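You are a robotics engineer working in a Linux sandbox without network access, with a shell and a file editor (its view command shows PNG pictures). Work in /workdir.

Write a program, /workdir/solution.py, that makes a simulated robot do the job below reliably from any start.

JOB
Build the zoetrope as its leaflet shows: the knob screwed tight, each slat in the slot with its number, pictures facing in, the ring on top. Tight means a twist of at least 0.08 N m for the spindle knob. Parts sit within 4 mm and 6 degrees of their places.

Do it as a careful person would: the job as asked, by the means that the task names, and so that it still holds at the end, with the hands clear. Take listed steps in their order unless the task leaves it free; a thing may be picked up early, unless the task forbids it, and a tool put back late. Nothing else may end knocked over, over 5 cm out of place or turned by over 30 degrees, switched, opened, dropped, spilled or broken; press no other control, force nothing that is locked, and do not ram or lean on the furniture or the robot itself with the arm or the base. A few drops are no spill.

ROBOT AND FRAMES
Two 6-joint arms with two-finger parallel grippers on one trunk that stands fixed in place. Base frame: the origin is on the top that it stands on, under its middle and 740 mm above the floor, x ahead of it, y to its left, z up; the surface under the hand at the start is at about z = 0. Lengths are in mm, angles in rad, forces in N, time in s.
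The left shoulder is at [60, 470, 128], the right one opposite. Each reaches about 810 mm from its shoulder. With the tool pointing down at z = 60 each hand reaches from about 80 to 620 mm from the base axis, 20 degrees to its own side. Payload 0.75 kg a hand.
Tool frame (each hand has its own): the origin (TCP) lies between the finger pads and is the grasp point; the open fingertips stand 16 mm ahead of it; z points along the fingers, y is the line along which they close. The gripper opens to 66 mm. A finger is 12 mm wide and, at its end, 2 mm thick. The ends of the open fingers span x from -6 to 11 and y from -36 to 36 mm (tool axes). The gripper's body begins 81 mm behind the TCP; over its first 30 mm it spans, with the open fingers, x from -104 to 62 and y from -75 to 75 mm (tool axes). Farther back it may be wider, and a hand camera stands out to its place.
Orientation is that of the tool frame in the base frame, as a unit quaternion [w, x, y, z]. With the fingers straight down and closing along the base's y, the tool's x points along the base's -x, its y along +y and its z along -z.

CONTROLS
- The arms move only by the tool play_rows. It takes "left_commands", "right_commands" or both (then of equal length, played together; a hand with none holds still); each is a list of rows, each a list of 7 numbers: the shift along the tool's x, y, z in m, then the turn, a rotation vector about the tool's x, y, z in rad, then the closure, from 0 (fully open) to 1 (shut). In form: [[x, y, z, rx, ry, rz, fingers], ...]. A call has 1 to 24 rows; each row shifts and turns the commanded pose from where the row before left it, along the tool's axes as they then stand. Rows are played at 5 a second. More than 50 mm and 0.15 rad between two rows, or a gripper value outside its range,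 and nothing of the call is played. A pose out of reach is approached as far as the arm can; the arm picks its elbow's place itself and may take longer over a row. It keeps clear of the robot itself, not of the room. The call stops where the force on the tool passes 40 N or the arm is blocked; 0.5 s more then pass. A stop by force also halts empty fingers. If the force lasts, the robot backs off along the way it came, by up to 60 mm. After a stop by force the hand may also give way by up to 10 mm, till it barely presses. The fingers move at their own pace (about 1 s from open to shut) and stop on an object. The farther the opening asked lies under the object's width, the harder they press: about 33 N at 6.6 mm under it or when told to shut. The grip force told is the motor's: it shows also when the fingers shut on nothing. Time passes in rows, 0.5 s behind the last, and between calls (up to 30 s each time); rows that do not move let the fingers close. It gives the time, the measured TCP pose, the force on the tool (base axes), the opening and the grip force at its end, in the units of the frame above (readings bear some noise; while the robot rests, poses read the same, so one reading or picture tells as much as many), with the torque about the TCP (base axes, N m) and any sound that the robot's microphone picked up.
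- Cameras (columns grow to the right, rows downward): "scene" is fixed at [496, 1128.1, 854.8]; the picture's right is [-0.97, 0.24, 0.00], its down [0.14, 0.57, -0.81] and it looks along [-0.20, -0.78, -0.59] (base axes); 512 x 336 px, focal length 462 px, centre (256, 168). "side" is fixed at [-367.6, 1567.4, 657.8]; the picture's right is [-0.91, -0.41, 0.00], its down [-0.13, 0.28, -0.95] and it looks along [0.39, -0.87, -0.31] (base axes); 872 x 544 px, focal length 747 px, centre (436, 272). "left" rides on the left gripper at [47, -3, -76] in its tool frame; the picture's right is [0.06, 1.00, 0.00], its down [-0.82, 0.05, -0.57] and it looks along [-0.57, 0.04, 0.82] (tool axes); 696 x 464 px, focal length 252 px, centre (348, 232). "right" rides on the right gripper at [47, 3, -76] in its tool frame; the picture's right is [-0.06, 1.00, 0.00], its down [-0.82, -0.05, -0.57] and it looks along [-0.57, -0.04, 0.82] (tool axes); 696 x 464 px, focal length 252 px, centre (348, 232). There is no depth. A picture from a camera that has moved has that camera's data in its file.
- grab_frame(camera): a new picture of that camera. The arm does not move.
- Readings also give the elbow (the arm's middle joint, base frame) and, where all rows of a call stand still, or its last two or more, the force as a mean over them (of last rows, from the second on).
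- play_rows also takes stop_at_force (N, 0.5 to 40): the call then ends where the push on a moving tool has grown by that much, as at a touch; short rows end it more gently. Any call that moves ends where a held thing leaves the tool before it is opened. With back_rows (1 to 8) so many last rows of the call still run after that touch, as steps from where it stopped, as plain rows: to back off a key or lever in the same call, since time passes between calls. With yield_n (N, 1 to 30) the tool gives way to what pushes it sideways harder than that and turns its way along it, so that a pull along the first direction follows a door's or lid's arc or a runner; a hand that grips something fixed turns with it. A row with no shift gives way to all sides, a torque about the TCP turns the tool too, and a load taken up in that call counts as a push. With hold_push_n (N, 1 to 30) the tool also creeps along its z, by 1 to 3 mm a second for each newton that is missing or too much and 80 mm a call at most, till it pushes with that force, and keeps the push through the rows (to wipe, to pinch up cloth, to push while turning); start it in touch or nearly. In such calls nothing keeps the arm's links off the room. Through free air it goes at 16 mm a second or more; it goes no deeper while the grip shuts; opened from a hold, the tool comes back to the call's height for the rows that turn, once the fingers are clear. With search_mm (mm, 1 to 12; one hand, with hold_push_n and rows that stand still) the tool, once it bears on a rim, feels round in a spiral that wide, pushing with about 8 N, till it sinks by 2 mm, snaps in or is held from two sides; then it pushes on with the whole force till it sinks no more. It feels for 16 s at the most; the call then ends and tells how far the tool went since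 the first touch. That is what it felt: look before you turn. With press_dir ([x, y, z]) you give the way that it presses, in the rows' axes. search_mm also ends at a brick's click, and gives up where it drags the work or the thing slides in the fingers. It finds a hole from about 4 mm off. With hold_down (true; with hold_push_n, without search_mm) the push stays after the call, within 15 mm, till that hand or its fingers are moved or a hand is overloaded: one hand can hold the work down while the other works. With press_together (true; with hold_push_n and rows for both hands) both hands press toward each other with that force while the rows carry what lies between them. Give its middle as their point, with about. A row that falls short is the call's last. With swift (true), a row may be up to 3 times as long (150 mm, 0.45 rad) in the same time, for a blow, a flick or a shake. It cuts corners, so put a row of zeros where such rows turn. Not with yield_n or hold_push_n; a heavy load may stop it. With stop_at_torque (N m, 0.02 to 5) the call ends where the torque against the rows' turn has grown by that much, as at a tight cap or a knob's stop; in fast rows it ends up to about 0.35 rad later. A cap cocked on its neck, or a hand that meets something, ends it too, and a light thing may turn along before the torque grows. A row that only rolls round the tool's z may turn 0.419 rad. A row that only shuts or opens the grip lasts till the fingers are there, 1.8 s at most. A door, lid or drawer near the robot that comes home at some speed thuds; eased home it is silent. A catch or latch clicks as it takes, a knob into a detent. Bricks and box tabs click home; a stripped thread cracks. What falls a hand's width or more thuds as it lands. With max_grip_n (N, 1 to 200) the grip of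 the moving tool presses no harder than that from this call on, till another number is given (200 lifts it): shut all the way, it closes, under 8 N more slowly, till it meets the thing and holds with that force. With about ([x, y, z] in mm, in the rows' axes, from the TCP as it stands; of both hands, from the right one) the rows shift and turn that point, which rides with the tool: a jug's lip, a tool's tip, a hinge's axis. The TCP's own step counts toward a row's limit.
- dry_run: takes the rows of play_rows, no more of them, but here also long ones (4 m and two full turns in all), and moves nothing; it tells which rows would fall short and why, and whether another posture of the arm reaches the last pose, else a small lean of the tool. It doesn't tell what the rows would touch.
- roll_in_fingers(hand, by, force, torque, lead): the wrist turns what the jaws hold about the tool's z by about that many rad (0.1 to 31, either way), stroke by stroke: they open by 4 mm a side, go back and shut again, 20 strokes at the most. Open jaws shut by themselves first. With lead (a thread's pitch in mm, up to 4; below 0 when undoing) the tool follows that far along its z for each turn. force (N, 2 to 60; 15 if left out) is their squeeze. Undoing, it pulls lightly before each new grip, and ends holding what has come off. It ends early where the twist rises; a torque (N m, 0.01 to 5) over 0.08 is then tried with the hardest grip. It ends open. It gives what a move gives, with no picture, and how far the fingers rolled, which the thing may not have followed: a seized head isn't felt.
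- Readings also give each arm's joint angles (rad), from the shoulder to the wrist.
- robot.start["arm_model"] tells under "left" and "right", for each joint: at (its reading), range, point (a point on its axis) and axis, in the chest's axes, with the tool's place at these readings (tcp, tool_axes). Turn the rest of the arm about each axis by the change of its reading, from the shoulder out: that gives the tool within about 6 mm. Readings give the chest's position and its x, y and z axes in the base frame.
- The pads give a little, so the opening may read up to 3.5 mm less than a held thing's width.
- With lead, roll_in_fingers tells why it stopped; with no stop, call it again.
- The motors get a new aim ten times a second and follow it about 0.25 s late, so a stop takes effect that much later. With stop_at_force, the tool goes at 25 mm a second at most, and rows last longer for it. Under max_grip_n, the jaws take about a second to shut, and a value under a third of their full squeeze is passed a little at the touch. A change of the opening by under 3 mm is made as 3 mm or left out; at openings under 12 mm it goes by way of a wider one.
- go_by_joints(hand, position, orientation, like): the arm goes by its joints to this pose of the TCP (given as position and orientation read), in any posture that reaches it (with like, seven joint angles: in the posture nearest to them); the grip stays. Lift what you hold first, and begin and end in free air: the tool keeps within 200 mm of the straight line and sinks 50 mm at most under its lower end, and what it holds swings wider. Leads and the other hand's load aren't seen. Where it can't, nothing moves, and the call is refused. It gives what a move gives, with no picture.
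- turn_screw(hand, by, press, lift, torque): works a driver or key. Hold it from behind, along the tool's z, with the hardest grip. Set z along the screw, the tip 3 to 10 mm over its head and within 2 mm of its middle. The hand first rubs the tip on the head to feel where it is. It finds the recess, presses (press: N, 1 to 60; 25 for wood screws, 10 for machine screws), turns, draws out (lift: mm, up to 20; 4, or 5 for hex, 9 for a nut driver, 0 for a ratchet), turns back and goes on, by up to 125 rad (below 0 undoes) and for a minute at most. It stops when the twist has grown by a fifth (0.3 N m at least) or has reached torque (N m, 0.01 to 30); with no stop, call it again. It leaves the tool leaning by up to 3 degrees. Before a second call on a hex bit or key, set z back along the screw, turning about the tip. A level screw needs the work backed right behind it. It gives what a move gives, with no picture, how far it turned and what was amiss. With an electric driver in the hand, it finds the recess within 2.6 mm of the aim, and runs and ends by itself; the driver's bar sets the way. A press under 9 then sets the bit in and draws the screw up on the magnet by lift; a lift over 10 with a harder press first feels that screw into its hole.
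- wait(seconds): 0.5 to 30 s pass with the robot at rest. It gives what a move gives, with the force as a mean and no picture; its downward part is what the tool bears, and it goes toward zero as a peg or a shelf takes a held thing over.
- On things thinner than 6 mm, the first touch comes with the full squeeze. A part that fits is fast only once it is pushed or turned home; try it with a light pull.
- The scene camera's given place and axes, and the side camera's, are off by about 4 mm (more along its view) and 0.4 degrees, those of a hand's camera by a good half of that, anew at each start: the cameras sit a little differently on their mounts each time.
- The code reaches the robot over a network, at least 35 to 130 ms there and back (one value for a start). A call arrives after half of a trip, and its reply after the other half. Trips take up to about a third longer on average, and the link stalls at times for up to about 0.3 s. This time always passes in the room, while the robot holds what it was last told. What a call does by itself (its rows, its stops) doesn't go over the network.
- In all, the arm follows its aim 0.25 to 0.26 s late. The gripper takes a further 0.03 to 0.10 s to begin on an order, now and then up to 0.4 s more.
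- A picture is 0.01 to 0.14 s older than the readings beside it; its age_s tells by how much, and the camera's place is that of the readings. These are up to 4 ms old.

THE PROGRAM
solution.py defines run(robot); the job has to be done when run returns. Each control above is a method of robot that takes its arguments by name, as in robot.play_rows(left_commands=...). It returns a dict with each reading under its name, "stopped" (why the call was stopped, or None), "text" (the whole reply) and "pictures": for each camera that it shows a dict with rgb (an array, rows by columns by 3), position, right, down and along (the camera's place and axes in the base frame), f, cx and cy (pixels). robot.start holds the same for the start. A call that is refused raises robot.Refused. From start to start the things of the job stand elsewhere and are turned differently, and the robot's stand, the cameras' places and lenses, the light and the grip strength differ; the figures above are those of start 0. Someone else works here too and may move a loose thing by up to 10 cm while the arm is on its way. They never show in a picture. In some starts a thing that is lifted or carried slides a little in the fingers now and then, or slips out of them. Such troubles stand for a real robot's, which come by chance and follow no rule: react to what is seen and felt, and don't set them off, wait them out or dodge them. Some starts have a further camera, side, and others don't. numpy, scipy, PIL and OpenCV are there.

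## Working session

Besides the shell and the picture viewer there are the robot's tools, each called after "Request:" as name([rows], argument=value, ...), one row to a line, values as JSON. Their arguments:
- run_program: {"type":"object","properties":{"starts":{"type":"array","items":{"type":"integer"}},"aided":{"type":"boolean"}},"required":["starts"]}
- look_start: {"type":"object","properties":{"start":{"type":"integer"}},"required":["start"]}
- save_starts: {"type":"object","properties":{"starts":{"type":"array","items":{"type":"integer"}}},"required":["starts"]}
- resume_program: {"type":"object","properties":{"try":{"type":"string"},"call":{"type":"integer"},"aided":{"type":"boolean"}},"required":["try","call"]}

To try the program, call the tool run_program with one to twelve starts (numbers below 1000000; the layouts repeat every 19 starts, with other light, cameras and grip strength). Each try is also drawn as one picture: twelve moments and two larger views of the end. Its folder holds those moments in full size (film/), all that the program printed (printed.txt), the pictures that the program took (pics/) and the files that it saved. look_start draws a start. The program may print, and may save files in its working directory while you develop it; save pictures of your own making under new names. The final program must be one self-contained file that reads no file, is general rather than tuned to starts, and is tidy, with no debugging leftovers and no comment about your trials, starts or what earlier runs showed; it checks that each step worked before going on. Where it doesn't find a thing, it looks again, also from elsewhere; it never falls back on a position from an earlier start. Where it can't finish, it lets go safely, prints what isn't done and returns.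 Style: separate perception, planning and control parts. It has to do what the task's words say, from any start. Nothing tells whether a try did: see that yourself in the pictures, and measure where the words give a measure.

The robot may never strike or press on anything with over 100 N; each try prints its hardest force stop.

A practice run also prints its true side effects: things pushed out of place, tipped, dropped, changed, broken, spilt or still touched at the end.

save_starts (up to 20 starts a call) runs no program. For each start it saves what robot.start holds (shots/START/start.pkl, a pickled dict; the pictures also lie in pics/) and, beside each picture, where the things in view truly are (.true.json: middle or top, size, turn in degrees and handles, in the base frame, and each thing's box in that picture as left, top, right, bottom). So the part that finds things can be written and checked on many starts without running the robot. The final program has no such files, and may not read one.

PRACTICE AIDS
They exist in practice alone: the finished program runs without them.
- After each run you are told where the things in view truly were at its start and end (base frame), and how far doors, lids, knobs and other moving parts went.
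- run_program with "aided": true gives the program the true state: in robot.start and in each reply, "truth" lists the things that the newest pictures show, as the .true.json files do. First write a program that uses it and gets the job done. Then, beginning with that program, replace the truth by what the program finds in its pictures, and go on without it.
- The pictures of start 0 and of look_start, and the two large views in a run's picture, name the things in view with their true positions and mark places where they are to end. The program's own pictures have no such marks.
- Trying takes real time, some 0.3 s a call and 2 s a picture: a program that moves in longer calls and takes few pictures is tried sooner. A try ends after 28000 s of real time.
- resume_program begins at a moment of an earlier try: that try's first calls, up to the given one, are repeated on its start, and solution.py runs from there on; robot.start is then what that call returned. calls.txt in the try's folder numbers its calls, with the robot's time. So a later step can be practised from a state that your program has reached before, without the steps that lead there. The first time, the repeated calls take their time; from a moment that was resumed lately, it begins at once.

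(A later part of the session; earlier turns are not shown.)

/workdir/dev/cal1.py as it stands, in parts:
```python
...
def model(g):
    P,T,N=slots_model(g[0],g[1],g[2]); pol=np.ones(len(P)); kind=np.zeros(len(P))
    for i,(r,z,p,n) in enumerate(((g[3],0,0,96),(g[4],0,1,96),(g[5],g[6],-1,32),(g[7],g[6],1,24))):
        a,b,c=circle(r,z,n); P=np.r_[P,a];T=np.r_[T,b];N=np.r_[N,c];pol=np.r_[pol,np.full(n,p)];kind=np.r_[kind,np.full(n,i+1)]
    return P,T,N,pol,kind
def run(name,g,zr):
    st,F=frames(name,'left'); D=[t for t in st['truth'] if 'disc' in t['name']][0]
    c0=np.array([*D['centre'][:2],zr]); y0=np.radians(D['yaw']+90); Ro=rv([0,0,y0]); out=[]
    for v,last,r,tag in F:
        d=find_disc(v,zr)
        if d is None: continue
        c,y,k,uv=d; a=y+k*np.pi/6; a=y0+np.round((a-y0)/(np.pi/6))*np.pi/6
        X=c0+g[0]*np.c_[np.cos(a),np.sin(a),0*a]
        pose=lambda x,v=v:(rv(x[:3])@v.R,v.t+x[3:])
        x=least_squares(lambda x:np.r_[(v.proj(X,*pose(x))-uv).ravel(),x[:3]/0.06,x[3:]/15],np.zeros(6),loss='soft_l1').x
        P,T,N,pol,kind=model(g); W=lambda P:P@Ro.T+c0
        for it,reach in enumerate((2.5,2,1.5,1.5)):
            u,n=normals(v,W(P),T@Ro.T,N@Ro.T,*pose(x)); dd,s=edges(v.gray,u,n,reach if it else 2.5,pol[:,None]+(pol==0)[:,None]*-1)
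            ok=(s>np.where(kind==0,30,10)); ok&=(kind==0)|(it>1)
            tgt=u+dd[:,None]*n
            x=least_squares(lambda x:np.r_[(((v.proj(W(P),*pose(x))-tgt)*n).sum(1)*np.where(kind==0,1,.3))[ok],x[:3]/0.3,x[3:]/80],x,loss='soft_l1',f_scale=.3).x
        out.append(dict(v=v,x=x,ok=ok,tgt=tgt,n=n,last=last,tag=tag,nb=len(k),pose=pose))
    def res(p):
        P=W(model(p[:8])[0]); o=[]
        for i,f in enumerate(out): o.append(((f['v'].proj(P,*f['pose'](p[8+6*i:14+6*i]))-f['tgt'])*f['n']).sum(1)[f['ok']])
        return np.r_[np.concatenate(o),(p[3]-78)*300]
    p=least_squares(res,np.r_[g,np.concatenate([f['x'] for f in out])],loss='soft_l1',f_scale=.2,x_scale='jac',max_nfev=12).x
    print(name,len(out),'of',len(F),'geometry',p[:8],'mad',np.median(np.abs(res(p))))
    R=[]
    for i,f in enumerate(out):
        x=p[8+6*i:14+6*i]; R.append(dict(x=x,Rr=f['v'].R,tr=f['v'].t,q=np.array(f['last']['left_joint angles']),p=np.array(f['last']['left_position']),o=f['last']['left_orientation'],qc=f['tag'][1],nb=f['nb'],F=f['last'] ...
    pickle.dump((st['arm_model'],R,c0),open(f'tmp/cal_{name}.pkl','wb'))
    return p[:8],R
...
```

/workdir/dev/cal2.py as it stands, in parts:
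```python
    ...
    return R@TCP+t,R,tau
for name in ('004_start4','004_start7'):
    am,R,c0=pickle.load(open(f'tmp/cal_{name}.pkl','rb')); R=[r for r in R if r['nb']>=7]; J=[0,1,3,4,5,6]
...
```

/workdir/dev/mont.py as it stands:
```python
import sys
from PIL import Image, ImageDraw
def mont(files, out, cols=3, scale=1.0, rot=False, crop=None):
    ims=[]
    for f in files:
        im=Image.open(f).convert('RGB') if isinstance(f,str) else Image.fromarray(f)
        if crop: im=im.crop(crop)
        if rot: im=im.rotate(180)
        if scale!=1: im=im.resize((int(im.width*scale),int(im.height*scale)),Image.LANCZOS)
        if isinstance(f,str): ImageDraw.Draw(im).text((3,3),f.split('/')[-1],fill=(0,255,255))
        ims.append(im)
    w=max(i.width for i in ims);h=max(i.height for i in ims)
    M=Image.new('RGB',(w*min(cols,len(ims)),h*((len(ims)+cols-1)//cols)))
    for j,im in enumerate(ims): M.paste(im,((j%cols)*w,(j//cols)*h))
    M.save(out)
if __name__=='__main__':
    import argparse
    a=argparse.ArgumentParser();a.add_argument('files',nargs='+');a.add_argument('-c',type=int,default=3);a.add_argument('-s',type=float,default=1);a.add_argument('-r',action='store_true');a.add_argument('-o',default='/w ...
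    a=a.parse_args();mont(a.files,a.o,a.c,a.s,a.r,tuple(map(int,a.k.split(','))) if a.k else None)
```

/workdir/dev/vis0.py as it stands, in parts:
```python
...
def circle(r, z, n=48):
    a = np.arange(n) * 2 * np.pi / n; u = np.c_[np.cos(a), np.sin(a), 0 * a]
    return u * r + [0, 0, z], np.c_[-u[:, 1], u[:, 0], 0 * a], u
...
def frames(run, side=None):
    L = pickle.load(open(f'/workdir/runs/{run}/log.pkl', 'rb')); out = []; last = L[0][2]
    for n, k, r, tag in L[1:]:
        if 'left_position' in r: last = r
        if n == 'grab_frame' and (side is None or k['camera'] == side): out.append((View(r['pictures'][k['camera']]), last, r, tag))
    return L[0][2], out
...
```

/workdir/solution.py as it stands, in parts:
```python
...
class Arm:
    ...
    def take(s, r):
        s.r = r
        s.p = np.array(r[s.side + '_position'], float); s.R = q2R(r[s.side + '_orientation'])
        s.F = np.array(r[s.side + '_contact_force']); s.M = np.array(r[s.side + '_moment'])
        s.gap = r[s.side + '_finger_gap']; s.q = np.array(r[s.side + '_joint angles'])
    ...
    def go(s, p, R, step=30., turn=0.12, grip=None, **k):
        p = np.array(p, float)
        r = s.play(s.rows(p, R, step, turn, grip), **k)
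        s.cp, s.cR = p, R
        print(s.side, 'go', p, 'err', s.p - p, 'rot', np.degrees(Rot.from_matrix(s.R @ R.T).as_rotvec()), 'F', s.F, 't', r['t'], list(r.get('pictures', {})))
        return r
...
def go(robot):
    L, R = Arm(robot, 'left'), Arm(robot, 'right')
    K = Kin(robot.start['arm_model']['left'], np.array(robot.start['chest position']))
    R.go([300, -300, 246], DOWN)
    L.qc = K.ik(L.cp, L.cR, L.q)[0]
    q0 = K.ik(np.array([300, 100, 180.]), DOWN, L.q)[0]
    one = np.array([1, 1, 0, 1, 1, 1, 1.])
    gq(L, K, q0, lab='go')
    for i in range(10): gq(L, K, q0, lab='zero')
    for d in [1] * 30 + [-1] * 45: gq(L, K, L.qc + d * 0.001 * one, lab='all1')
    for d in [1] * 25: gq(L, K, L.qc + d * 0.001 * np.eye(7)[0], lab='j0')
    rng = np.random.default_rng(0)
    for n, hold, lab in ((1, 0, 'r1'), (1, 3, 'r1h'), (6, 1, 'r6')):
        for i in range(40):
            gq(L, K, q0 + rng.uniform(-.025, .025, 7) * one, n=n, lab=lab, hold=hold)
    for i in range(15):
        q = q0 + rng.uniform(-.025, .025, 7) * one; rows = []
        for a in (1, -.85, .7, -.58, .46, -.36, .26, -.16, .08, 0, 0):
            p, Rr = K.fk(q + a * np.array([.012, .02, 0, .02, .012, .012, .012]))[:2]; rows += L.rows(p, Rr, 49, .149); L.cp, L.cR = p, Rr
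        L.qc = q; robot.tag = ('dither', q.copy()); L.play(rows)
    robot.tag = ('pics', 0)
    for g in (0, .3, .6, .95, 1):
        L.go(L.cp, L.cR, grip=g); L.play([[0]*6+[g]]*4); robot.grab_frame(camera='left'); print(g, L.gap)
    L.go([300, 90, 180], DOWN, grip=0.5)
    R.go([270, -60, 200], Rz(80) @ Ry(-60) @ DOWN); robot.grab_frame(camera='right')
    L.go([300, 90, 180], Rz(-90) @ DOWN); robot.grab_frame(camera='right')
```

```bash
cd /workdir
mkdir -p src; cat > src/10_geometry.py <<'EOF'
"""Builds the zoetrope: bearing, disc, spacer and knob on the spindle, twelve slats, then the ring.

Lengths are in mm and angles in rad. A pose is a 4 x 4 matrix in the base frame. A twist is a
turn about a pose's own origin (three numbers, base axes) followed by a shift (three numbers).
"""
import itertools
import math
from collections import namedtuple

import cv2
import numpy as np
from scipy.spatial.transform import Rotation

# ======================================================================================
# Geometry
# ======================================================================================

DEG = math.pi / 180
X, Y, Z = np.eye(3)
SIDES = ("left", "right")


def turn(vector):
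    """Rotation matrix of a rotation vector."""
    return cv2.Rodrigues(np.array(vector, float))[0]


def turn_of(matrix):
    """Rotation vector of a rotation matrix."""
    return Rotation.from_matrix(matrix).as_rotvec()


def unit(vector):
    vector = np.asarray(vector, float)
    return vector / np.maximum(np.linalg.norm(vector, axis=-1, keepdims=True), 1e-12)


def length(vector):
    return float(np.linalg.norm(vector))


def wrapped(angle, period=2 * math.pi):
    return (angle + period / 2) % period - period / 2


def heading(vector):
    return math.atan2(vector[1], vector[0])


def toward(angle):
    return np.array([math.cos(angle), math.sin(angle), 0.0])


def pose(position=(0, 0, 0), axes=None):
    result = np.eye(4)
    result[:3, 3] = position
    if axes is not None:
        result[:3, :3] = axes
    return result


def inverse(frame):
    return pose(-frame[:3, :3].T @ frame[:3, 3], frame[:3, :3].T)


def carry(frame, points):
    """Points given in a frame, expressed in the frame's parent."""
    return np.asarray(points, float) @ frame[:3, :3].T + frame[:3, 3]


def shifted(frame, shift):
    return pose(frame[:3, 3] + shift, frame[:3, :3])


def twisted(frame, twist):
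    return pose(frame[:3, 3] + twist[3:], turn(twist[:3]) @ frame[:3, :3])


def twist_between(first, second):
    return np.r_[turn_of(second[:3, :3] @ first[:3, :3].T), second[:3, 3] - first[:3, 3]]


def turned_about(point, vector):
    """The motion that turns everything about a point."""
    axes = turn(vector)
    return pose(point - axes @ point, axes)


def turn_onto(first, second):
    """The least rotation that takes one direction onto another."""
    axis = np.cross(first, second)
    return turn(unit(axis) * math.atan2(length(axis), float(np.dot(first, second))))


def tilt_of(frame):
    return math.acos(min(1.0, max(-1.0, frame[2, 2])))


def cross_matrix(v):
    return np.array([[0, -v[2], v[1]], [v[2], 0, -v[0]], [-v[1], v[0], 0]])


def tool_axes(yaw, lean=0.0, bank=0.0):
    """Fingers down with the camera looking toward the heading yaw; lean swings the fingers that way."""
    return turn(yaw * Z) @ turn(-lean * Y) @ turn(bank * X) @ np.diag([-1.0, 1.0, -1.0])


def spread(turns, shifts):
    """Covariance of a twist from its standard deviations."""
    return np.diag(np.r_[np.broadcast_to(turns, 3), np.broadcast_to(shifts, 3)] ** 2)


class Chain:
    """An arm's six joints, taken from the robot's own model, and the errors that it may have."""

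    USED = [0, 1, 3, 4, 5, 6]
    # Joint zeros, sag under gravity, tilts of the axes, shifts of the links, the camera's mount.
    ERRORS = np.r_[np.array([0.8, 0.8, 0.8, 2, 2, 2]) * DEG, np.full(6, 0.25 * DEG), np.full(18, 0.25 * DEG),
                   np.full(3, 2.0), np.full(15, 0.8), np.full(3, 0.25 * DEG), np.full(3, 2.5)]
    MOUNT = slice(48, 54)

    def __init__(self, model, chest):
        at = np.array(model["at"])[self.USED]
        self.limits = np.array(model["range"])[self.USED]
        self.points = carry(chest, np.array(model["point"])[self.USED])
        self.axes = unit(np.array(model["axis"])[self.USED]) @ chest[:3, :3].T
        self.home = chest @ pose(model["tcp"], Rotation.from_matrix(np.array(model["tool_axes"]).T).as_matrix())
        self.home, self.points, self.axes, _ = self.walk(-at)
        self.shoulder = self.points[1]
        upper = self.points[2] - self.shoulder
        self.upper, self.kink = length(upper), math.atan2(upper[0], upper[2])
        self.fore = length(self.points[4] - self.points[2])
        self.hand = length(self.home[:3, 3] - self.points[4])

    def walk(self, joints, errors=None):
        """The tool's pose, and each joint's point, axis and link rotation."""
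        frame, points, axes, links = np.eye(4), [], [], []
        for j in range(6):
            links.append(frame[:3, :3])
            if errors is not None:
                slip = turned_about(self.points[j], errors[12 + 3 * j:15 + 3 * j])
                frame = frame @ shifted(slip, errors[30 + 3 * j:33 + 3 * j])
            points.append(carry(frame, self.points[j]))
            axes.append(frame[:3, :3] @ self.axes[j])
            frame = frame @ turned_about(self.points[j], self.axes[j] * joints[j])
        return frame @ self.home, np.array(points), np.array(axes), links

    def forward(self, joints):
        return self.walk(joints)[0]

    def jacobian(self, joints, point):
        """Twist at a point per unit of each joint."""
        _, points, axes, _ = self.walk(joints)
        return np.r_[axes.T, np.cross(axes, point - points).T]

    def distortion(self, joints, errors):
        """The motion from the tool's read pose to its true one, and its twist (at the origin) per error."""
        ideal, points, axes, _ = self.walk(joints)
        lever = np.cross(points - ideal[:3, 3], axes)[:, 2] / np.array([500, 500, 500, 200, 200, 200])
        real, points, axes, links = self.walk(joints + errors[:6] + errors[6:12] * lever, errors)
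        screws = np.r_[axes.T, np.cross(points, axes).T]
        tilts = [np.r_[link, cross_matrix(point) @ link] for link, point in zip(links, points)]
        shifts = [np.r_[np.zeros((3, 3)), link] for link in links]
        return real @ inverse(ideal), np.hstack([screws, screws * lever] + tilts + shifts + [np.zeros((6, 6))])

    def solve(self, tool, margin=0.0):
        """Joint angles for a pose with the elbow up, or None where a joint is within margin of its end."""
        wrist = tool[:3, 3] - self.hand * tool[:3, 2] - self.shoulder
        cosine = (wrist @ wrist - self.upper ** 2 - self.fore ** 2) / (2 * self.upper * self.fore)
        if abs(cosine) > 1 or math.acos(cosine) < 2 * margin:
            return None
        bend, yaw = math.acos(cosine), heading(wrist)
        lift = math.atan2(math.hypot(*wrist[:2]), wrist[2]) - self.kink
        lift -= math.atan2(self.fore * math.sin(bend), self.upper + self.fore * cosine)
        rest = (turn(yaw * Z) @ turn((lift + bend + self.kink) * Y)).T @ tool[:3, :3] @ self.home[:3, :3].T
        joints = np.array([yaw, lift, bend + self.kink, math.atan2(rest[1, 2], rest[0, 2]),
                           math.acos(min(1.0, rest[2, 2])), math.atan2(rest[2, 1], -rest[2, 0])])
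        joints[[0, 3, 5]] *= np.sign(self.axes[[0, 3, 5], 2])
        if (joints < self.limits[:, 0] + margin).any() or (joints > self.limits[:, 1] - margin).any():
            return None
        return joints
EOF
cat > src/20_edges.py <<'EOF'


# ======================================================================================
# Perception: pictures, and fitting a part's outline to their edges
# ======================================================================================

CAMERA = {"left": pose((47.05, -3, -76), turn((-0.4905, -0.4618, 1.4590))),
          "right": pose((47.05, 3, -76), turn((-0.4688, -0.4971, 1.5748)))}

# Colour weights whose sum rises across an edge, from the inside of a thing to its outside.
ANY_STEP = np.zeros(3)
OUT_OF_DARK = np.full(3, 1 / 3)
OUT_OF_GREEN = np.array([1.0, -0.5, 0.0])
OUT_OF_RED = np.array([-0.25, 0.7, 0.0])
OUT_OF_BRASS = np.array([0.0, -0.25, 0.8])
OUT_OF_WHITE = np.array([0.0, -0.2, -0.6])

Outline = namedtuple("Outline", "points tangents outward contrast weight")
Fit = namedtuple("Fit", "pose information gradient share count")


def edge(points, tangents, outward, contrast, weight=1.0, keep=slice(None)):
    count = len(points)
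    parts = [np.broadcast_to(part, (count, 3)) for part in (points, tangents, outward, contrast)]
    return Outline(*(part[keep] for part in parts + [np.full(count, weight)]))


def line_edge(first, second, outward, contrast, count, weight=1.0, inset=0.12):
    first, second = np.asarray(first, float), np.asarray(second, float)
    points = first + np.linspace(inset, 1 - inset, count)[:, None] * (second - first)
    return edge(points, unit(second - first), outward, contrast, weight)


def rim(count):
    angles = np.arange(count) * 2 * math.pi / count
    return np.c_[np.cos(angles), np.sin(angles), np.zeros(count)]


def circle_edge(radius, height, contrast, count, weight=1.0, eye=None, half=0):
    """A circle round the z axis; half is 1 for the part whose wall faces the eye and -1 for the rest."""
    radial = rim(count)
    keep = half * (radial @ eye - radius) > 0.08 * length(eye[:2]) if half else slice(None)
    return edge(radial * radius + height * Z, np.cross(Z, radial), radial, contrast, weight, keep)


def flank_edges(radius, low, high, contrast, count, eye, weight=1.0):
    """The two lines along which a cylinder's wall turns away from the eye."""
    if length(eye[:2]) < 2 * radius:
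        return []
    swing = math.acos(radius / length(eye[:2]))
    radials = [toward(heading(eye) + sign * swing) for sign in (1, -1)]
    return [line_edge(radius * r + low * Z, radius * r + high * Z, r, contrast, count, weight) for r in radials]


def joined(edges):
    return Outline(*(np.concatenate(parts) for parts in zip(*edges)))


def placed(outline, frame):
    axes = frame[:3, :3].T
    return outline._replace(points=carry(frame, outline.points), tangents=outline.tangents @ axes,
                            outward=outline.outward @ axes)


class View:
    """One picture with its camera's pose, and a mask of what is known to be hidden in it."""

    def __init__(self, picture, camera):
        self.rgb = picture["rgb"].astype(np.float32)
        self.focal = picture["f"]
        self.centre = np.array([picture["cx"], picture["cy"]]) - 0.5
        self.camera = camera
        self.hidden = np.zeros(self.rgb.shape[:2], np.uint8)

    @property
    def eye(self):
        return self.camera[:3, 3]

    def project(self, points):
        local = (np.asarray(points, float) - self.eye) @ self.camera[:3, :3]
        return local[..., :2] / np.maximum(local[..., 2:], 1.0) * self.focal + self.centre

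    def rays(self, pixels):
        flat = (np.asarray(pixels, float) - self.centre) / self.focal
        return np.concatenate([flat, np.ones(flat.shape[:-1] + (1,))], -1) @ self.camera[:3, :3].T

    def at_height(self, pixels, height):
        rays = self.rays(pixels)
        return self.eye + rays * (height - self.eye[2]) / np.minimum(rays[..., 2:], -1e-3)

    def sample(self, pixels, image=None):
        pixels = np.asarray(pixels, np.float32)
        return cv2.remap(self.rgb if image is None else image, pixels[..., 0], pixels[..., 1], cv2.INTER_CUBIC,
                         borderMode=cv2.BORDER_REPLICATE)

    def shows(self, pixels, border=4):
        rows, columns = self.hidden.shape
        inside = ((pixels > border) & (pixels < (columns - 1 - border, rows - 1 - border))).all(-1)
        spots = np.clip(np.round(pixels), 0, (columns - 1, rows - 1)).astype(int)
        return inside & (self.hidden[spots[..., 1], spots[..., 0]] == 0)

    def hide(self, points, border=2):
        """Marks the picture of a convex body as hidden."""
        hull = cv2.convexHull(np.round(np.clip(self.project(points), -3000, 3000)).astype(np.int32))
        cv2.fillConvexPoly(self.hidden, hull, 1)
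        if border:
            cv2.polylines(self.hidden, [hull], True, 1, 2 * border)

    def steps(self, pixels, normals, contrast, reach):
        """How far along its normal the best edge lies from each pixel, and how strong it is."""
        offsets = np.arange(-reach - 1.0, reach + 1.01, 0.5)
        profile = self.sample(pixels[:, None] + offsets[None, :, None] * normals[:, None])
        change, offsets = profile[:, 2:] - profile[:, :-2], offsets[1:-1]
        strength = np.where(contrast.any(1)[:, None], np.einsum("nsc,nc->ns", change, contrast),
                            np.linalg.norm(change, axis=2) / 2)
        before, peak, after = strength[:, :-2], strength[:, 1:-1], strength[:, 2:]
        nearness = np.exp(-0.5 * (offsets[1:-1] / reach) ** 2)
        score = np.where((peak >= before) & (peak >= after), peak, 0)
        best = np.arange(len(pixels)), (score * nearness).argmax(1)
        bend = np.minimum(before[best] - 2 * peak[best] + after[best], -1e-6)
        return offsets[1:-1][best[1]] + np.clip(0.25 * (before[best] - after[best]) / bend, -0.5, 0.5), score[best]


def edge_terms(view, outline, origin, reach, floor=5.0):
    """For a placed outline: each visible point's gap to the picture's edge, its slope by a twist, its weight."""
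    outline = Outline(*(part[view.shows(view.project(outline.points))] for part in outline))
    if not len(outline.points):
        return np.zeros(0), np.zeros((0, 6)), np.zeros(0)
    pixels = view.project(outline.points)
    along = unit(view.project(outline.points + 0.1 * outline.tangents) - pixels)
    normals = np.c_[-along[:, 1], along[:, 0]]
    normals *= np.where(((view.project(outline.points + 0.1 * outline.outward) - pixels) * normals).sum(1) < 0,
                        -1, 1)[:, None]
    gaps, strength = view.steps(pixels, normals, outline.contrast, reach)
    by_shift = np.stack([((view.project(outline.points + 0.01 * axis) - pixels) * normals).sum(1) * 100
                         for axis in (X, Y, Z)], 1)
    slopes = np.c_[np.cross(outline.points - origin, by_shift), by_shift]
    return gaps, slopes, outline.weight * np.clip(strength / floor - 1, 0, 1)


def fit_outline(views, shape, start, covariance, reaches=(3, 2, 1.5, 1.5), guess=None):
    """The pose near start at which shape(eye) lies best on the edges in the views."""
    prior, current = np.linalg.inv(covariance), start if guess is None else guess
    for reach in reaches:
        terms = [edge_terms(view, placed(shape(carry(inverse(current), view.eye)), current), current[:3, 3], reach)
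                 for view in views]
        gaps, slopes, weights = (np.concatenate(parts) for parts in zip(*terms))
        away, step = twist_between(start, current), np.zeros(6)
        for scale in (reach, reach / 2, reach / 3, reach / 4):
            robust = weights / (1 + ((gaps - slopes @ step) / scale) ** 2) ** 2 / max(0.45, reach / 5) ** 2
            information = slopes.T @ (slopes * robust[:, None])
            step = np.linalg.solve(information + prior, slopes.T @ (robust * gaps) - prior @ away)
        current = twisted(current, step)
    misfit = gaps - slopes @ step
    good = int(((np.abs(misfit) < 0.8) & (weights > 0)).sum())
    return Fit(current, information, slopes.T @ (robust * misfit), good / max(len(gaps), 1), good)
EOF
cat > src/25_shapes.py <<'EOF'


# ======================================================================================
# Perception: the parts and their outlines, each in its own frame (z up its axis from its underside)
# ======================================================================================

FOOT_RADIUS, FOOT_RIM, COLLAR_RADIUS, COLLAR_LOW, COLLAR_TOP = 62.0, 6.0, 12.0, 16.0, 30.0
SPINDLE_RADIUS, SPINDLE_TOP = 4.0, 95.0
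DISC_RADIUS, RIM_INNER, RIM_TOP, HUB_RADIUS, HUB_TOP, BORE = 78.0, 60.15, 16.0, 11.85, 26.0, 4.3
SLOT_RADIUS, SLOT_LENGTH, SLOT_WIDTH = 68.15, 30.8, 3.5
FINGER_TIP, PAD_MIDDLE, FULL_GAP = 16.0, 3.5, 66.0


def finger_outline(gap):
    edges = []
    for mirror in (np.array([1, 1, 1]), np.array([1, -1, 1])):
        for first, second, outward, count in (((12.9, 10.8, -4), (9, 1.6, 16), (1, 0.3, 0.3), 12),
                                              ((9, 0, 16), (-0.96, 0, 16), (0, -1, 0.3), 8),
                                              ((-0.96, 0, 16), (-7.87, 1.8, -4), (-0.3, -1, 0), 12)):
            ends = [(np.array(end) + Y * gap / 2) * mirror for end in (first, second)]
            edges.append(line_edge(*ends, np.array(outward) * mirror, OUT_OF_DARK, count, inset=0.15))
    return joined(edges)


def finger_hulls(gap):
    """Two convex bodies for each finger that together cover its picture."""
    tip = [(9, 0, 16), (9, 1.6, 16), (-1, 0, 16), (-20, 4, -40), (20, 4, -40), (20, 27, -40), (-20, 27, -40)]
    root = [(24, 2, -42), (24, 30, -42), (-20, 2, -42), (20, 2, -66), (20, 30, -66), (-20, 2, -66)]
    return [(np.array(body) + Y * gap / 2) * (1, sign, 1) for sign in (1, -1) for body in (tip, root)]


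def foot_base_outline(eye):
    return joined([circle_edge(FOOT_RADIUS, 0, OUT_OF_GREEN, 120, 0.5, eye, 1),
                   circle_edge(FOOT_RADIUS, FOOT_RIM, OUT_OF_GREEN, 120, 1.0, eye, -1)])


def spindle_outline(eye, bare_from):
    return joined(flank_edges(SPINDLE_RADIUS, bare_from + 3, SPINDLE_TOP - 8, ANY_STEP, 14, eye, 0.5)
                  + [circle_edge(SPINDLE_RADIUS - 1, SPINDLE_TOP, ANY_STEP, 12, 0.2, eye, -1)])


def foot_outline(eye):
    return joined([foot_base_outline(eye), spindle_outline(eye, COLLAR_TOP),
                   circle_edge(COLLAR_RADIUS, COLLAR_TOP, ANY_STEP, 32, 0.7, eye, 1)])


def slot_frame(number):
    """A slot's mouth in the disc's frame (slot 12 lies along x): x outward, z up."""
    angle = -number * math.pi / 6
    return pose(SLOT_RADIUS * toward(angle) + RIM_TOP * Z, turn(angle * Z))


def slot_outline(number):
    half_x, half_y = X * SLOT_WIDTH / 2, Y * SLOT_LENGTH / 2
    edges = [line_edge(s * half_x - half_y, s * half_x + half_y, s * X, OUT_OF_DARK, 6) for s in (1, -1)]
    edges += [line_edge(s * half_y - half_x, s * half_y + half_x, s * Y, OUT_OF_DARK, 2, inset=0.4) for s in (1, -1)]
    return placed(joined(edges), slot_frame(number))


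SLOT_OUTLINES = {number: slot_outline(number) for number in range(1, 13)}


def disc_outline(eye, slots=range(1, 13), bare_hub=True):
    edges = [SLOT_OUTLINES[number] for number in slots]
    edges += [circle_edge(DISC_RADIUS, RIM_TOP, ANY_STEP, 96, 0.3), circle_edge(RIM_INNER, RIM_TOP, ANY_STEP, 72, 0.3)]
    if bare_hub:
        edges += [circle_edge(BORE, HUB_TOP, OUT_OF_DARK, 16), circle_edge(HUB_RADIUS, HUB_TOP, ANY_STEP, 24, 0.5)]
    return joined(edges)
EOF
cat > src/40_filter.py <<'EOF'


# ======================================================================================
# Perception: calibrating the arms against the things that their cameras see
# ======================================================================================

class Calibration:
    """A Kalman filter over both arms' errors and the poses of the landmarks (the foot and the disc)."""

    PICTURE_NOISE = spread(0.06 * DEG, 0.15)

    def __init__(self, chains):
        self.chains = chains
        size = len(Chain.ERRORS)
        self.block = {"left": slice(0, size), "right": slice(size, 2 * size),
                      "foot": slice(2 * size, 2 * size + 6), "disc": slice(2 * size + 6, 2 * size + 12)}
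        self.errors = {side: np.zeros(size) for side in SIDES}
        self.landmarks = {}
        self.covariance = np.diag(np.r_[Chain.ERRORS, Chain.ERRORS, np.ones(12)] ** 2)

    def mount(self, side):
        """The camera's pose in its tool's frame."""
        return twisted(CAMERA[side], self.errors[side][Chain.MOUNT])

    def true_tool(self, side, joints, read):
        return self.chains[side].distortion(joints, self.errors[side])[0] @ read

    def joints_for(self, side, tool, margin=0.0):
        """The joint readings at which the tool truly is at this pose, or None."""
        chain, read = self.chains[side], tool
        for _ in range(3):
            joints = chain.solve(read)
            if joints is None:
                return None
            read = inverse(chain.distortion(joints, self.errors[side])[0]) @ tool
        return chain.solve(read, margin)

    def refresh(self, view):
        """Gives a hand's view the poses that follow from the present estimate."""
        view.tool = self.true_tool(view.side, view.joints, view.read)
        view.camera = view.tool @ self.mount(view.side)
        return view

    def set_landmark(self, name, frame, covariance):
        block = self.block[name]
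        self.landmarks[name] = frame
        self.covariance[block, :] = self.covariance[:, block] = 0
        self.covariance[block, block] = covariance

    def loosen(self, name, covariance):
        self.covariance[self.block[name], self.block[name]] += covariance

    def sensitivity(self, view, point, name=None):
        """How the apparent pose of a thing at this point changes with the state, and the picture's own noise."""
        def moved_to_point(origin):
            return np.block([[np.eye(3), np.zeros((3, 3))], [cross_matrix(origin - point), np.eye(3)]])

        arm = moved_to_point(np.zeros(3)) @ self.chains[view.side].distortion(view.joints, self.errors[view.side])[1]
        from_eye = moved_to_point(view.eye)
        arm[:, Chain.MOUNT] = from_eye @ np.kron(np.eye(2), view.tool[:3, :3])
        slopes = np.zeros((6, len(self.covariance)))
        slopes[:, self.block[view.side]] = -arm
        if name:
            slopes[:, self.block[name]] = np.eye(6)
        return slopes, from_eye @ self.PICTURE_NOISE @ from_eye.T

    def doubt(self, view, point, name=None):
        """Covariance of the pose at which a thing appears in a view."""
        slopes, noise = self.sensitivity(view, point, name)
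        return slopes @ self.covariance @ slopes.T + noise

    def observe(self, view, name, fit):
        """Learns from a landmark's fit. False where it disagrees too much with what is known."""
        slopes, noise = self.sensitivity(view, fit.pose[:3, 3], name)
        noise = noise + 0.002 * slopes @ self.covariance @ slopes.T
        return self.update(fit, twist_between(self.landmarks[name], fit.pose), slopes, noise)

    def observe_fingers(self, side, fit):
        """Learns the mount from a fit of the fingers, made in the tool's frame."""
        slopes = np.zeros((6, len(self.covariance)))
        slopes[:, self.block[side]][:, Chain.MOUNT] = -np.block(
            [[np.eye(3), np.zeros((3, 3))], [cross_matrix(self.mount(side)[:3, 3]), np.eye(3)]])
        return self.update(fit, twist_between(np.eye(4), fit.pose), slopes, spread(1 * DEG, 0.3))

    def update(self, fit, surprise, slopes, noise):
        values, vectors = np.linalg.eigh(fit.information)
        known = values > 1e-6
        root = (vectors[:, known] * np.sqrt(values[known])).T
        surprise = root @ surprise + vectors[:, known].T @ fit.gradient / np.sqrt(values[known])
        slopes = root @ slopes
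        variance = slopes @ self.covariance @ slopes.T + root @ noise @ root.T + np.eye(len(root))
        self.misfit = float(surprise @ np.linalg.solve(variance, surprise))
        if self.misfit > 60:
            return False
        gain = np.linalg.solve(variance * max(1.0, self.misfit / 15), slopes @ self.covariance).T
        change = gain @ surprise
        self.covariance = self.covariance - gain @ slopes @ self.covariance
        self.covariance = (self.covariance + self.covariance.T) / 2
        for side in SIDES:
            self.errors[side] = self.errors[side] + change[self.block[side]]
        for name, frame in self.landmarks.items():
            self.landmarks[name] = twisted(frame, change[self.block[name]])
        return True
EOF
cat > dev/load.py <<'EOF'
import os, glob, pickle
os.environ['OMP_NUM_THREADS']='1'; os.environ['OPENBLAS_NUM_THREADS']='1'
for _f in sorted(glob.glob('/workdir/src/*.py')): exec(compile(open(_f).read(), _f, 'exec'))
np.set_printoptions(precision=2, suppress=True, linewidth=220)
def overlay(v, items, box=None, k=2, gamma=1):
    im = cv2.resize((255*(v.rgb/255)**gamma).astype(np.uint8), None, fx=k, fy=k, interpolation=cv2.INTER_CUBIC)
    for P, col in zip(items, [(0,255,255),(255,0,255),(0,0,255),(0,255,0)]*9):
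        for p in v.project(P):
            if np.all(np.abs(p) < 5000): cv2.circle(im, (int((p[0] + .5) * k), int((p[1] + .5) * k)), 1, col, -1)
    if box is not None:
        x0,y0,x1,y1=[int(b) for b in box]; im=cv2.copyMakeBorder(im,400*k,400*k,400*k,400*k,cv2.BORDER_CONSTANT)[(y0+400)*k:(y1+400)*k, (x0+400)*k:(x1+400)*k]
    return im
def around(v,p,r): u=np.clip(v.project(p),-100,800).astype(int); return (u[0]-r,u[1]-r,u[0]+r,u[1]+r)
def sheet(ims, cols, out='/workdir/tmp/m.png', scale=1):
    h=max(i.shape[0] for i in ims); w=max(i.shape[1] for i in ims); M=np.zeros((h*((len(ims)+cols-1)//cols),w*cols,3),np.uint8)
    for j,i in enumerate(ims): M[j//cols*h:j//cols*h+i.shape[0],j%cols*w:j%cols*w+i.shape[1]]=i
    if scale!=1: M=cv2.resize(M,None,fx=scale,fy=scale,interpolation=cv2.INTER_AREA)
    cv2.imwrite(out,M[...,::-1])
def pts(shape,T,v): return placed(shape(carry(inverse(T),v.eye)),T).points
EOF
cat > dev/cal4.py <<'EOF'
exec(open('dev/load.py').read())
from scipy.optimize import least_squares
def load(run):
    L=pickle.load(open(f'runs/{run}/log.pkl','rb')); st=L[0][2]; chest=pose(st['chest position'])
    C=Calibration({s:Chain(st['arm_model'][s],chest) for s in SIDES}); V=[]; last=st; B=[]
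    for n,k,r,tag in L[1:]:
        if 'left_position' in r: last=r
        if n=='grab_frame':
            p=r['pictures']['left']; cam=pose(p['position'],Rotation.from_matrix(np.array([p['right'],p['down'],p['along']]).T).as_matrix())
            v=View(p,cam); v.side='left'; v.joints=np.array(last['left_joint angles'])[Chain.USED]; v.read=cam@inverse(CAMERA['left']); B.append(v.read[:3,3]-last['left_position']); V.append(v)
    print('bias',np.mean(B,0),np.std(B,0))
    for v in V:
        v.read=shifted(v.read,-np.mean(B,0)); C.refresh(v)
    return st,C,V
FV=[]
for run in ('004_start4','004_start7'):
    st,C,V=load(run); T={t['name']:t for t in st['truth']}
    ch=C.chains['left']; print('ik',np.abs(ch.solve(ch.forward(V[3].joints))-V[3].joints).max())
    v=View(st['pictures']['left'],C.mount('left')); f=fit_outline([v],lambda e:finger_outline(66),np.eye(4),spread(.3*DEG,2.5),(10,6,3,2,1.5)); print('fingers',f.share,C.observe_fingers('left',f),C.errors['left'][48:]*[57,57,57,1,1,1])
    D=pose((*T['slotted disc']['centre'][:2],9),turn((T['slotted disc']['yaw']+90)*DEG*Z)); C.set_landmark('disc',D,spread((.01*DEG,.01*DEG,.3*DEG),(.3,.3,.1)))
    am,R,c0=pickle.load(open(f'tmp/cal_{run}.pkl','rb')); out=[]
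    for v in V:
        C.refresh(v); guess=None
        for r in R:
            if length(r['tr']-v.read[:3,3]-v.read[:3,:3]@CAMERA['left'][:3,3])<2 and r['nb']>6 and length(turn_of(r['Rr']@(v.read@CAMERA['left'])[:3,:3].T))<1e-3: guess=v.camera@inverse(pose(r['tr']+r['x'][3:],turn(r['x'][:3])@r['Rr']))@D
        if guess is None: continue
        for h in finger_hulls(66): v.hide(carry(v.tool,h))
        f=fit_outline([v],disc_outline,C.landmarks['disc'],C.doubt(v,D[:3,3],'disc'),guess=guess); d=twist_between(C.landmarks['disc'],f.pose)
        ok=C.observe(v,'disc',f); out.append((round(length(d[3:]),2),round(C.misfit),round(f.share,2)))
    print(out[:36]); print(C.errors['left'][:12]/DEG,C.errors['left'][48:]*[57,57,57,1,1,1])
    F=pose((*T['zoetrope foot']['centre'][:2],0)); vs=[C.refresh(v) for v in V[:36] if v.shows(v.project(F[:3,3]+rim(12)*50)).mean()>.6]
    FV.append((F,vs))
names=['FOOT_RADIUS','FOOT_RIM','COLLAR_RADIUS','COLLAR_TOP','SPINDLE_RADIUS']
def setp(p): globals().update(dict(zip(names,p)))
p=np.array([globals()[n] for n in names]+[0,0,0,0.])
for reach in (4,3,2,1.5,1.5):
    A=[];b=[];w=[]
    for k,(F,vs) in enumerate(FV):
        F=shifted(F,[*p[5+2*k:7+2*k],0])
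        for v in vs:
            setp(p[:5]); eye=carry(inverse(F),v.eye); o=placed(foot_outline(eye),F); m=v.shows(v.project(o.points)); g,s,ww=edge_terms(v,o,F[:3,3],reach); J=np.zeros((len(g),9)); J[:,5+2*k:7+2*k]=s[:,3:5]; ok=True
            for i in range(5):
                q=p[:5].copy();q[i]+=1e-5;setp(q); o2=placed(foot_outline(eye),F); J[:,i]=(((o2.points-o.points)[m])*s[:,3:]).sum(1)*1e5
            A.append(J);b.append(g);w.append(ww)
    A,b,w=map(np.concatenate,(A,b,w)); p+=least_squares(lambda x:(A@x-b)*np.sqrt(w),np.zeros(9),loss='cauchy',f_scale=.4).x; print(p,np.median(np.abs(b[w>0])))
setp(p[:5]); ims=[]
for k,(F,vs) in enumerate(FV):
    F=shifted(F,[*p[5+2*k:7+2*k],0]); vs.sort(key=lambda v:length(v.eye-F[:3,3]))
    ims+=[overlay(v,[pts(foot_outline,F,v)],around(v,F[:3,3]+35*Z,95),2,.7) for v in vs[:4]]
sheet(ims,4)
EOF
time python3 dev/cal4.py
```

```text
bias [ 0.44 -0.99 -0.17] [0.24 0.23 0.2 ]
ik 0.00037863943370741726
fingers 1.0 True [-0.03  0.02 -0.02  0.43  1.49  1.24]
[(10.82, 2, 1.0), (2.01, 1, 0.98), (0.45, 2, 1.0), (0.69, 1, 0.99), (0.64, 2, 0.98), (0.18, 1, 0.98), (0.66, 2, 1.0), (0.3, 1, 0.99), (0.26, 1, 1.0), (0.36, 1, 0.97), (0.51, 4, 0.96), (0.24, 0, 0.99), (0.58, 3, 0.98), (0.3, 2, 0.97), (0.52, 2, 1.0), (0.39, 2, 1.0), (0.1, 1, 1.0), (0.29, 6, 0.99), (0.32, 2, 0.98), (0.3, 1, 1.0), (0.26, 1, 0.99), (0.33, 2, 1.0), (0.47, 2, 0.99), (0.31, 1, 1.0), (0.24, 1, 0.99), (0.09, 0, 1.0), (0.15, 0, 1.0), (0.52, 4, 0.99), (0.19, 1, 1.0), (0.16, 1, 1.0), (0.19, 1, 1.0), (0.17, 1, 1.0), (0.11, 0, 1.0), (0.67, 9, 1.0), (0.25, 1, 1.0), (0.09, 1, 1.0)]
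[ 0.39  0.14  0.5  -1.62 -0.82 -0.91  0.   -0.07  0.12 -0.02  0.07 -0.  ] [-0.16  0.06 -0.01 -0.07  1.23  1.19]
bias [-1.03 -0.55 -0.13] [0.2  0.21 0.17]
ik 0.0003714589751019348
fingers 0.984375 True [-0.03 -0.02 -0.01  0.16  1.04 -2.66]
[(10.82, 3, 1.0), (1.1, 0, 1.0), (1.18, 2, 0.99), (1.03, 2, 1.0), (0.61, 0, 0.99), (0.22, 0, 0.99), (0.09, 0, 1.0), (0.44, 1, 1.0), (0.24, 1, 1.0), (0.15, 0, 1.0), (0.64, 2, 0.97), (0.38, 1, 0.98), (0.17, 0, 1.0), (0.25, 1, 0.98), (0.47, 1, 0.99), (0.13, 1, 0.97), (0.22, 2, 0.99), (0.52, 2, 1.0), (0.16, 1, 1.0), (0.3, 1, 0.99), (0.11, 1, 1.0), (0.23, 1, 0.99), (0.28, 1, 1.0), (0.27, 1, 0.99), (0.13, 1, 1.0), (0.51, 4, 0.97), (0.22, 1, 1.0), (0.22, 1, 0.96), (0.09, 0, 0.98), (0.21, 1, 0.99), (0.32, 2, 1.0), (0.06, 0, 1.0), (0.15, 0, 1.0), (0.17, 1, 1.0), (0.22, 1, 1.0), (0.23, 1, 1.0)]
[-0.13  0.12 -0.34 -0.12  1.89  1.27  0.    0.08  0.   -0.03  0.    0.  ] [-0.03 -0.06 -0.03 -0.18  1.   -2.6 ]
[61.56  9.72 11.7  34.79  3.82 -0.38 -0.47  0.61 -0.85] 0.9827391627146247
[61.6   9.68 12.38 35.47  3.84 -0.37 -0.5   0.61 -0.9 ] 0.1604825001464142
[61.61  9.67 12.43 35.51  3.85 -0.37 -0.5   0.61 -0.9 ] 0.15135871423856045
[61.6   9.67 12.4  35.47  3.86 -0.37 -0.5   0.6  -0.9 ] 0.14911773289788094
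[61.6   9.67 12.4  35.48  3.86 -0.38 -0.5   0.6  -0.9 ] 0.14999335541906195
real	0m2.601s
user	0m1.861s
sys	0m0.617s
```

View /workdir/tmp/m.png

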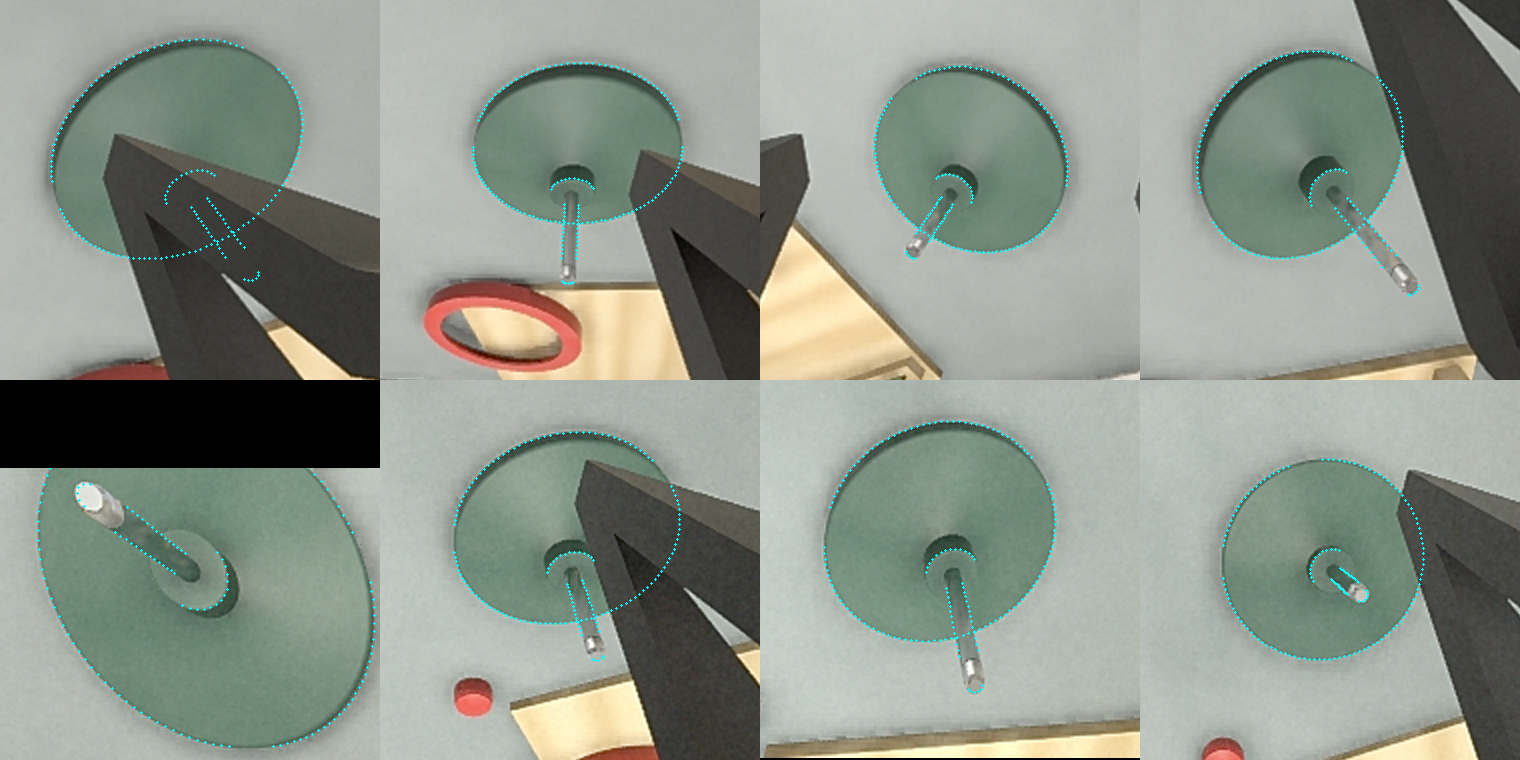

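```bash
cd /workdir; sed -i 's/^FOOT_RADIUS, FOOT_RIM, COLLAR_RADIUS, COLLAR_LOW, COLLAR_TOP = .*/FOOT_RADIUS, FOOT_RIM, COLLAR_RADIUS, COLLAR_TOP = 61.6, 9.7, 12.4, 35.4/; s/^SPINDLE_RADIUS, SPINDLE_TOP = .*/SPINDLE_RADIUS, SPINDLE_TOP = 3.87, 95.0/' src/25_shapes.py
cat > /tmp/t.py <<'EOF'
exec(open('dev/load.py').read())
import json
rows={}
for i in range(19):
    s=pickle.load(open(f'shots/{i}/start.pkl','rb'))
    for side in SIDES:
        p=s['pictures'][side]; rgb=p['rgb'].astype(float); hsv=cv2.cvtColor(cv2.GaussianBlur(p['rgb'],(0,0),.8).astype(np.float32)/255,cv2.COLOR_RGB2HSV)
        H,S,V=hsv[...,0],hsv[...,1],hsv[...,2]; top=np.zeros(H.shape,bool); top[:165]=1
        def add(n,m):
            if m.sum()>12: rows.setdefault(n,[]).append([np.percentile(((H[m]+60)%360)-60,[10,90]),np.percentile(S[m],[10,90]),np.percentile(V[m],[10,90])])
        add('wood',top&(H>20)&(H<65)&(S>.2)&(S<.66)&(V>.4)); add('table',top&(S<.2)&(V>.35)&(V<.75)); add('red',top&((H<18)|(H>340))&(S>.5))
        for t in json.load(open(f'shots/{i}/pics/000_{side}.true.json'))['things']:
            if 'box' not in t: continue
            b=t['box']; m=np.zeros(H.shape,bool); w,h=b[2]-b[0],b[3]-b[1]; yy,xx=np.mgrid[:464,:696]; m=top&(((xx-(b[0]+b[2])/2)/w)**2+((yy-(b[1]+b[3])/2)/h)**2<.17)
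            if m.sum()<30: continue
            if 'foot' in t['name']: add('foot',m)
            if 'bearing' in t['name']: add('brass',m&(V>np.median(V[m])))
            if 'spacer' in t['name']: add('white',m&(V>np.percentile(V[m],75)))
for n,r in rows.items():
    r=np.array(r); print(n,len(r),'H',r[:,0,0].min().round(),np.median(r[:,0],0).round(),r[:,0,1].max().round(),'S',r[:,1,0].min().round(2),np.median(r[:,1],0),r[:,1,1].max().round(2),'V',r[:,2,0].min().round(2),np.median(r[:,2],0),r[:,2,1].max().round(2))
    if n in('brass','white','foot'): print(r.reshape(len(r),-1)[:12].T)
EOF
python3 /tmp/t.py
```

```text
wood 38 H 31.0 [36. 39.] 56.0 S 0.27 [0.35 0.45] 0.53 V 0.53 [0.63 0.93] 1.0
table 38 H 36.0 [ 73. 110.] 204.0 S 0.03 [0.06 0.1 ] 0.19 V 0.37 [0.44 0.61] 0.75
red 29 H 1.0 [ 4. 11.] 17.0 S 0.53 [0.65 0.74] 0.81 V 0.3 [0.52 0.79] 0.98
brass 14 H 37.0 [42. 43.] 60.0 S 0.42 [0.68 0.75] 0.84 V 0.45 [0.82 0.88] 1.0
[[41.57 36.79 40.98 42.08 42.22 39.86 58.91 47.76 43.61 37.5  40.33 37.61]
 [42.97 39.13 42.4  42.58 43.69 41.57 60.   55.16 44.19 40.91 41.4  41.25]
 [ 0.68  0.67  0.7   0.69  0.71  0.72  0.42  0.45  0.66  0.75  0.75  0.55]
 [ 0.75  0.8   0.75  0.75  0.75  0.77  0.44  0.61  0.71  0.83  0.8   0.84]
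 [ 0.74  0.61  0.84  0.8   0.91  0.68  0.99  0.97  0.9   0.45  0.59  0.47]
 [ 0.82  0.69  0.92  0.85  0.96  0.74  1.    0.99  0.94  0.54  0.64  0.56]]
white 12 H 0.0 [37. 54.] 120.0 S 0.0 [0.04 0.06] 0.14 V 0.87 [0.96 0.97] 1.0
[[ 65.45  36.2   32.42  43.32  48.    45.    60.    33.75   0.    37.27   0.     0.  ]
 [ 80.    40.    37.5   53.33  54.55  53.67  62.    47.14  90.    43.2  120.    60.  ]
 [  0.03   0.06   0.07   0.04   0.04   0.05   0.05   0.06   0.     0.09   0.     0.  ]
 [  0.04   0.08   0.09   0.08   0.06   0.06   0.06   0.08   0.02   0.14   0.01   0.  ]
 [  0.93   0.93   0.87   0.97   1.     0.98   0.92   0.9    0.99   0.95   0.99   0.99]
 [  0.95   0.94   0.88   0.98   1.     1.     0.94   0.91   1.     0.96   1.     1.  ]]
foot 35 H 72.0 [120. 138.] 171.0 S 0.06 [0.16 0.26] 0.31 V 0.23 [0.31 0.43] 0.58
[[ 92.73 115.71 115.71 102.   101.25 102.86 120.   132.86 123.   123.16 110.53 116.47]
 [120.   128.57 130.59 129.   126.   140.   132.   140.   132.5  139.2  128.18 138.26]
 [  0.13   0.15   0.15   0.15   0.16   0.06   0.18   0.18   0.17   0.15   0.16   0.13]
 [  0.19   0.24   0.26   0.25   0.23   0.27   0.24   0.28   0.24   0.26   0.22   0.26]
 [  0.34   0.32   0.27   0.31   0.3    0.27   0.38   0.31   0.35   0.33   0.35   0.31]
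 [  0.36   0.45   0.36   0.49   0.41   0.46   0.42   0.4    0.42   0.47   0.46   0.49]]
```

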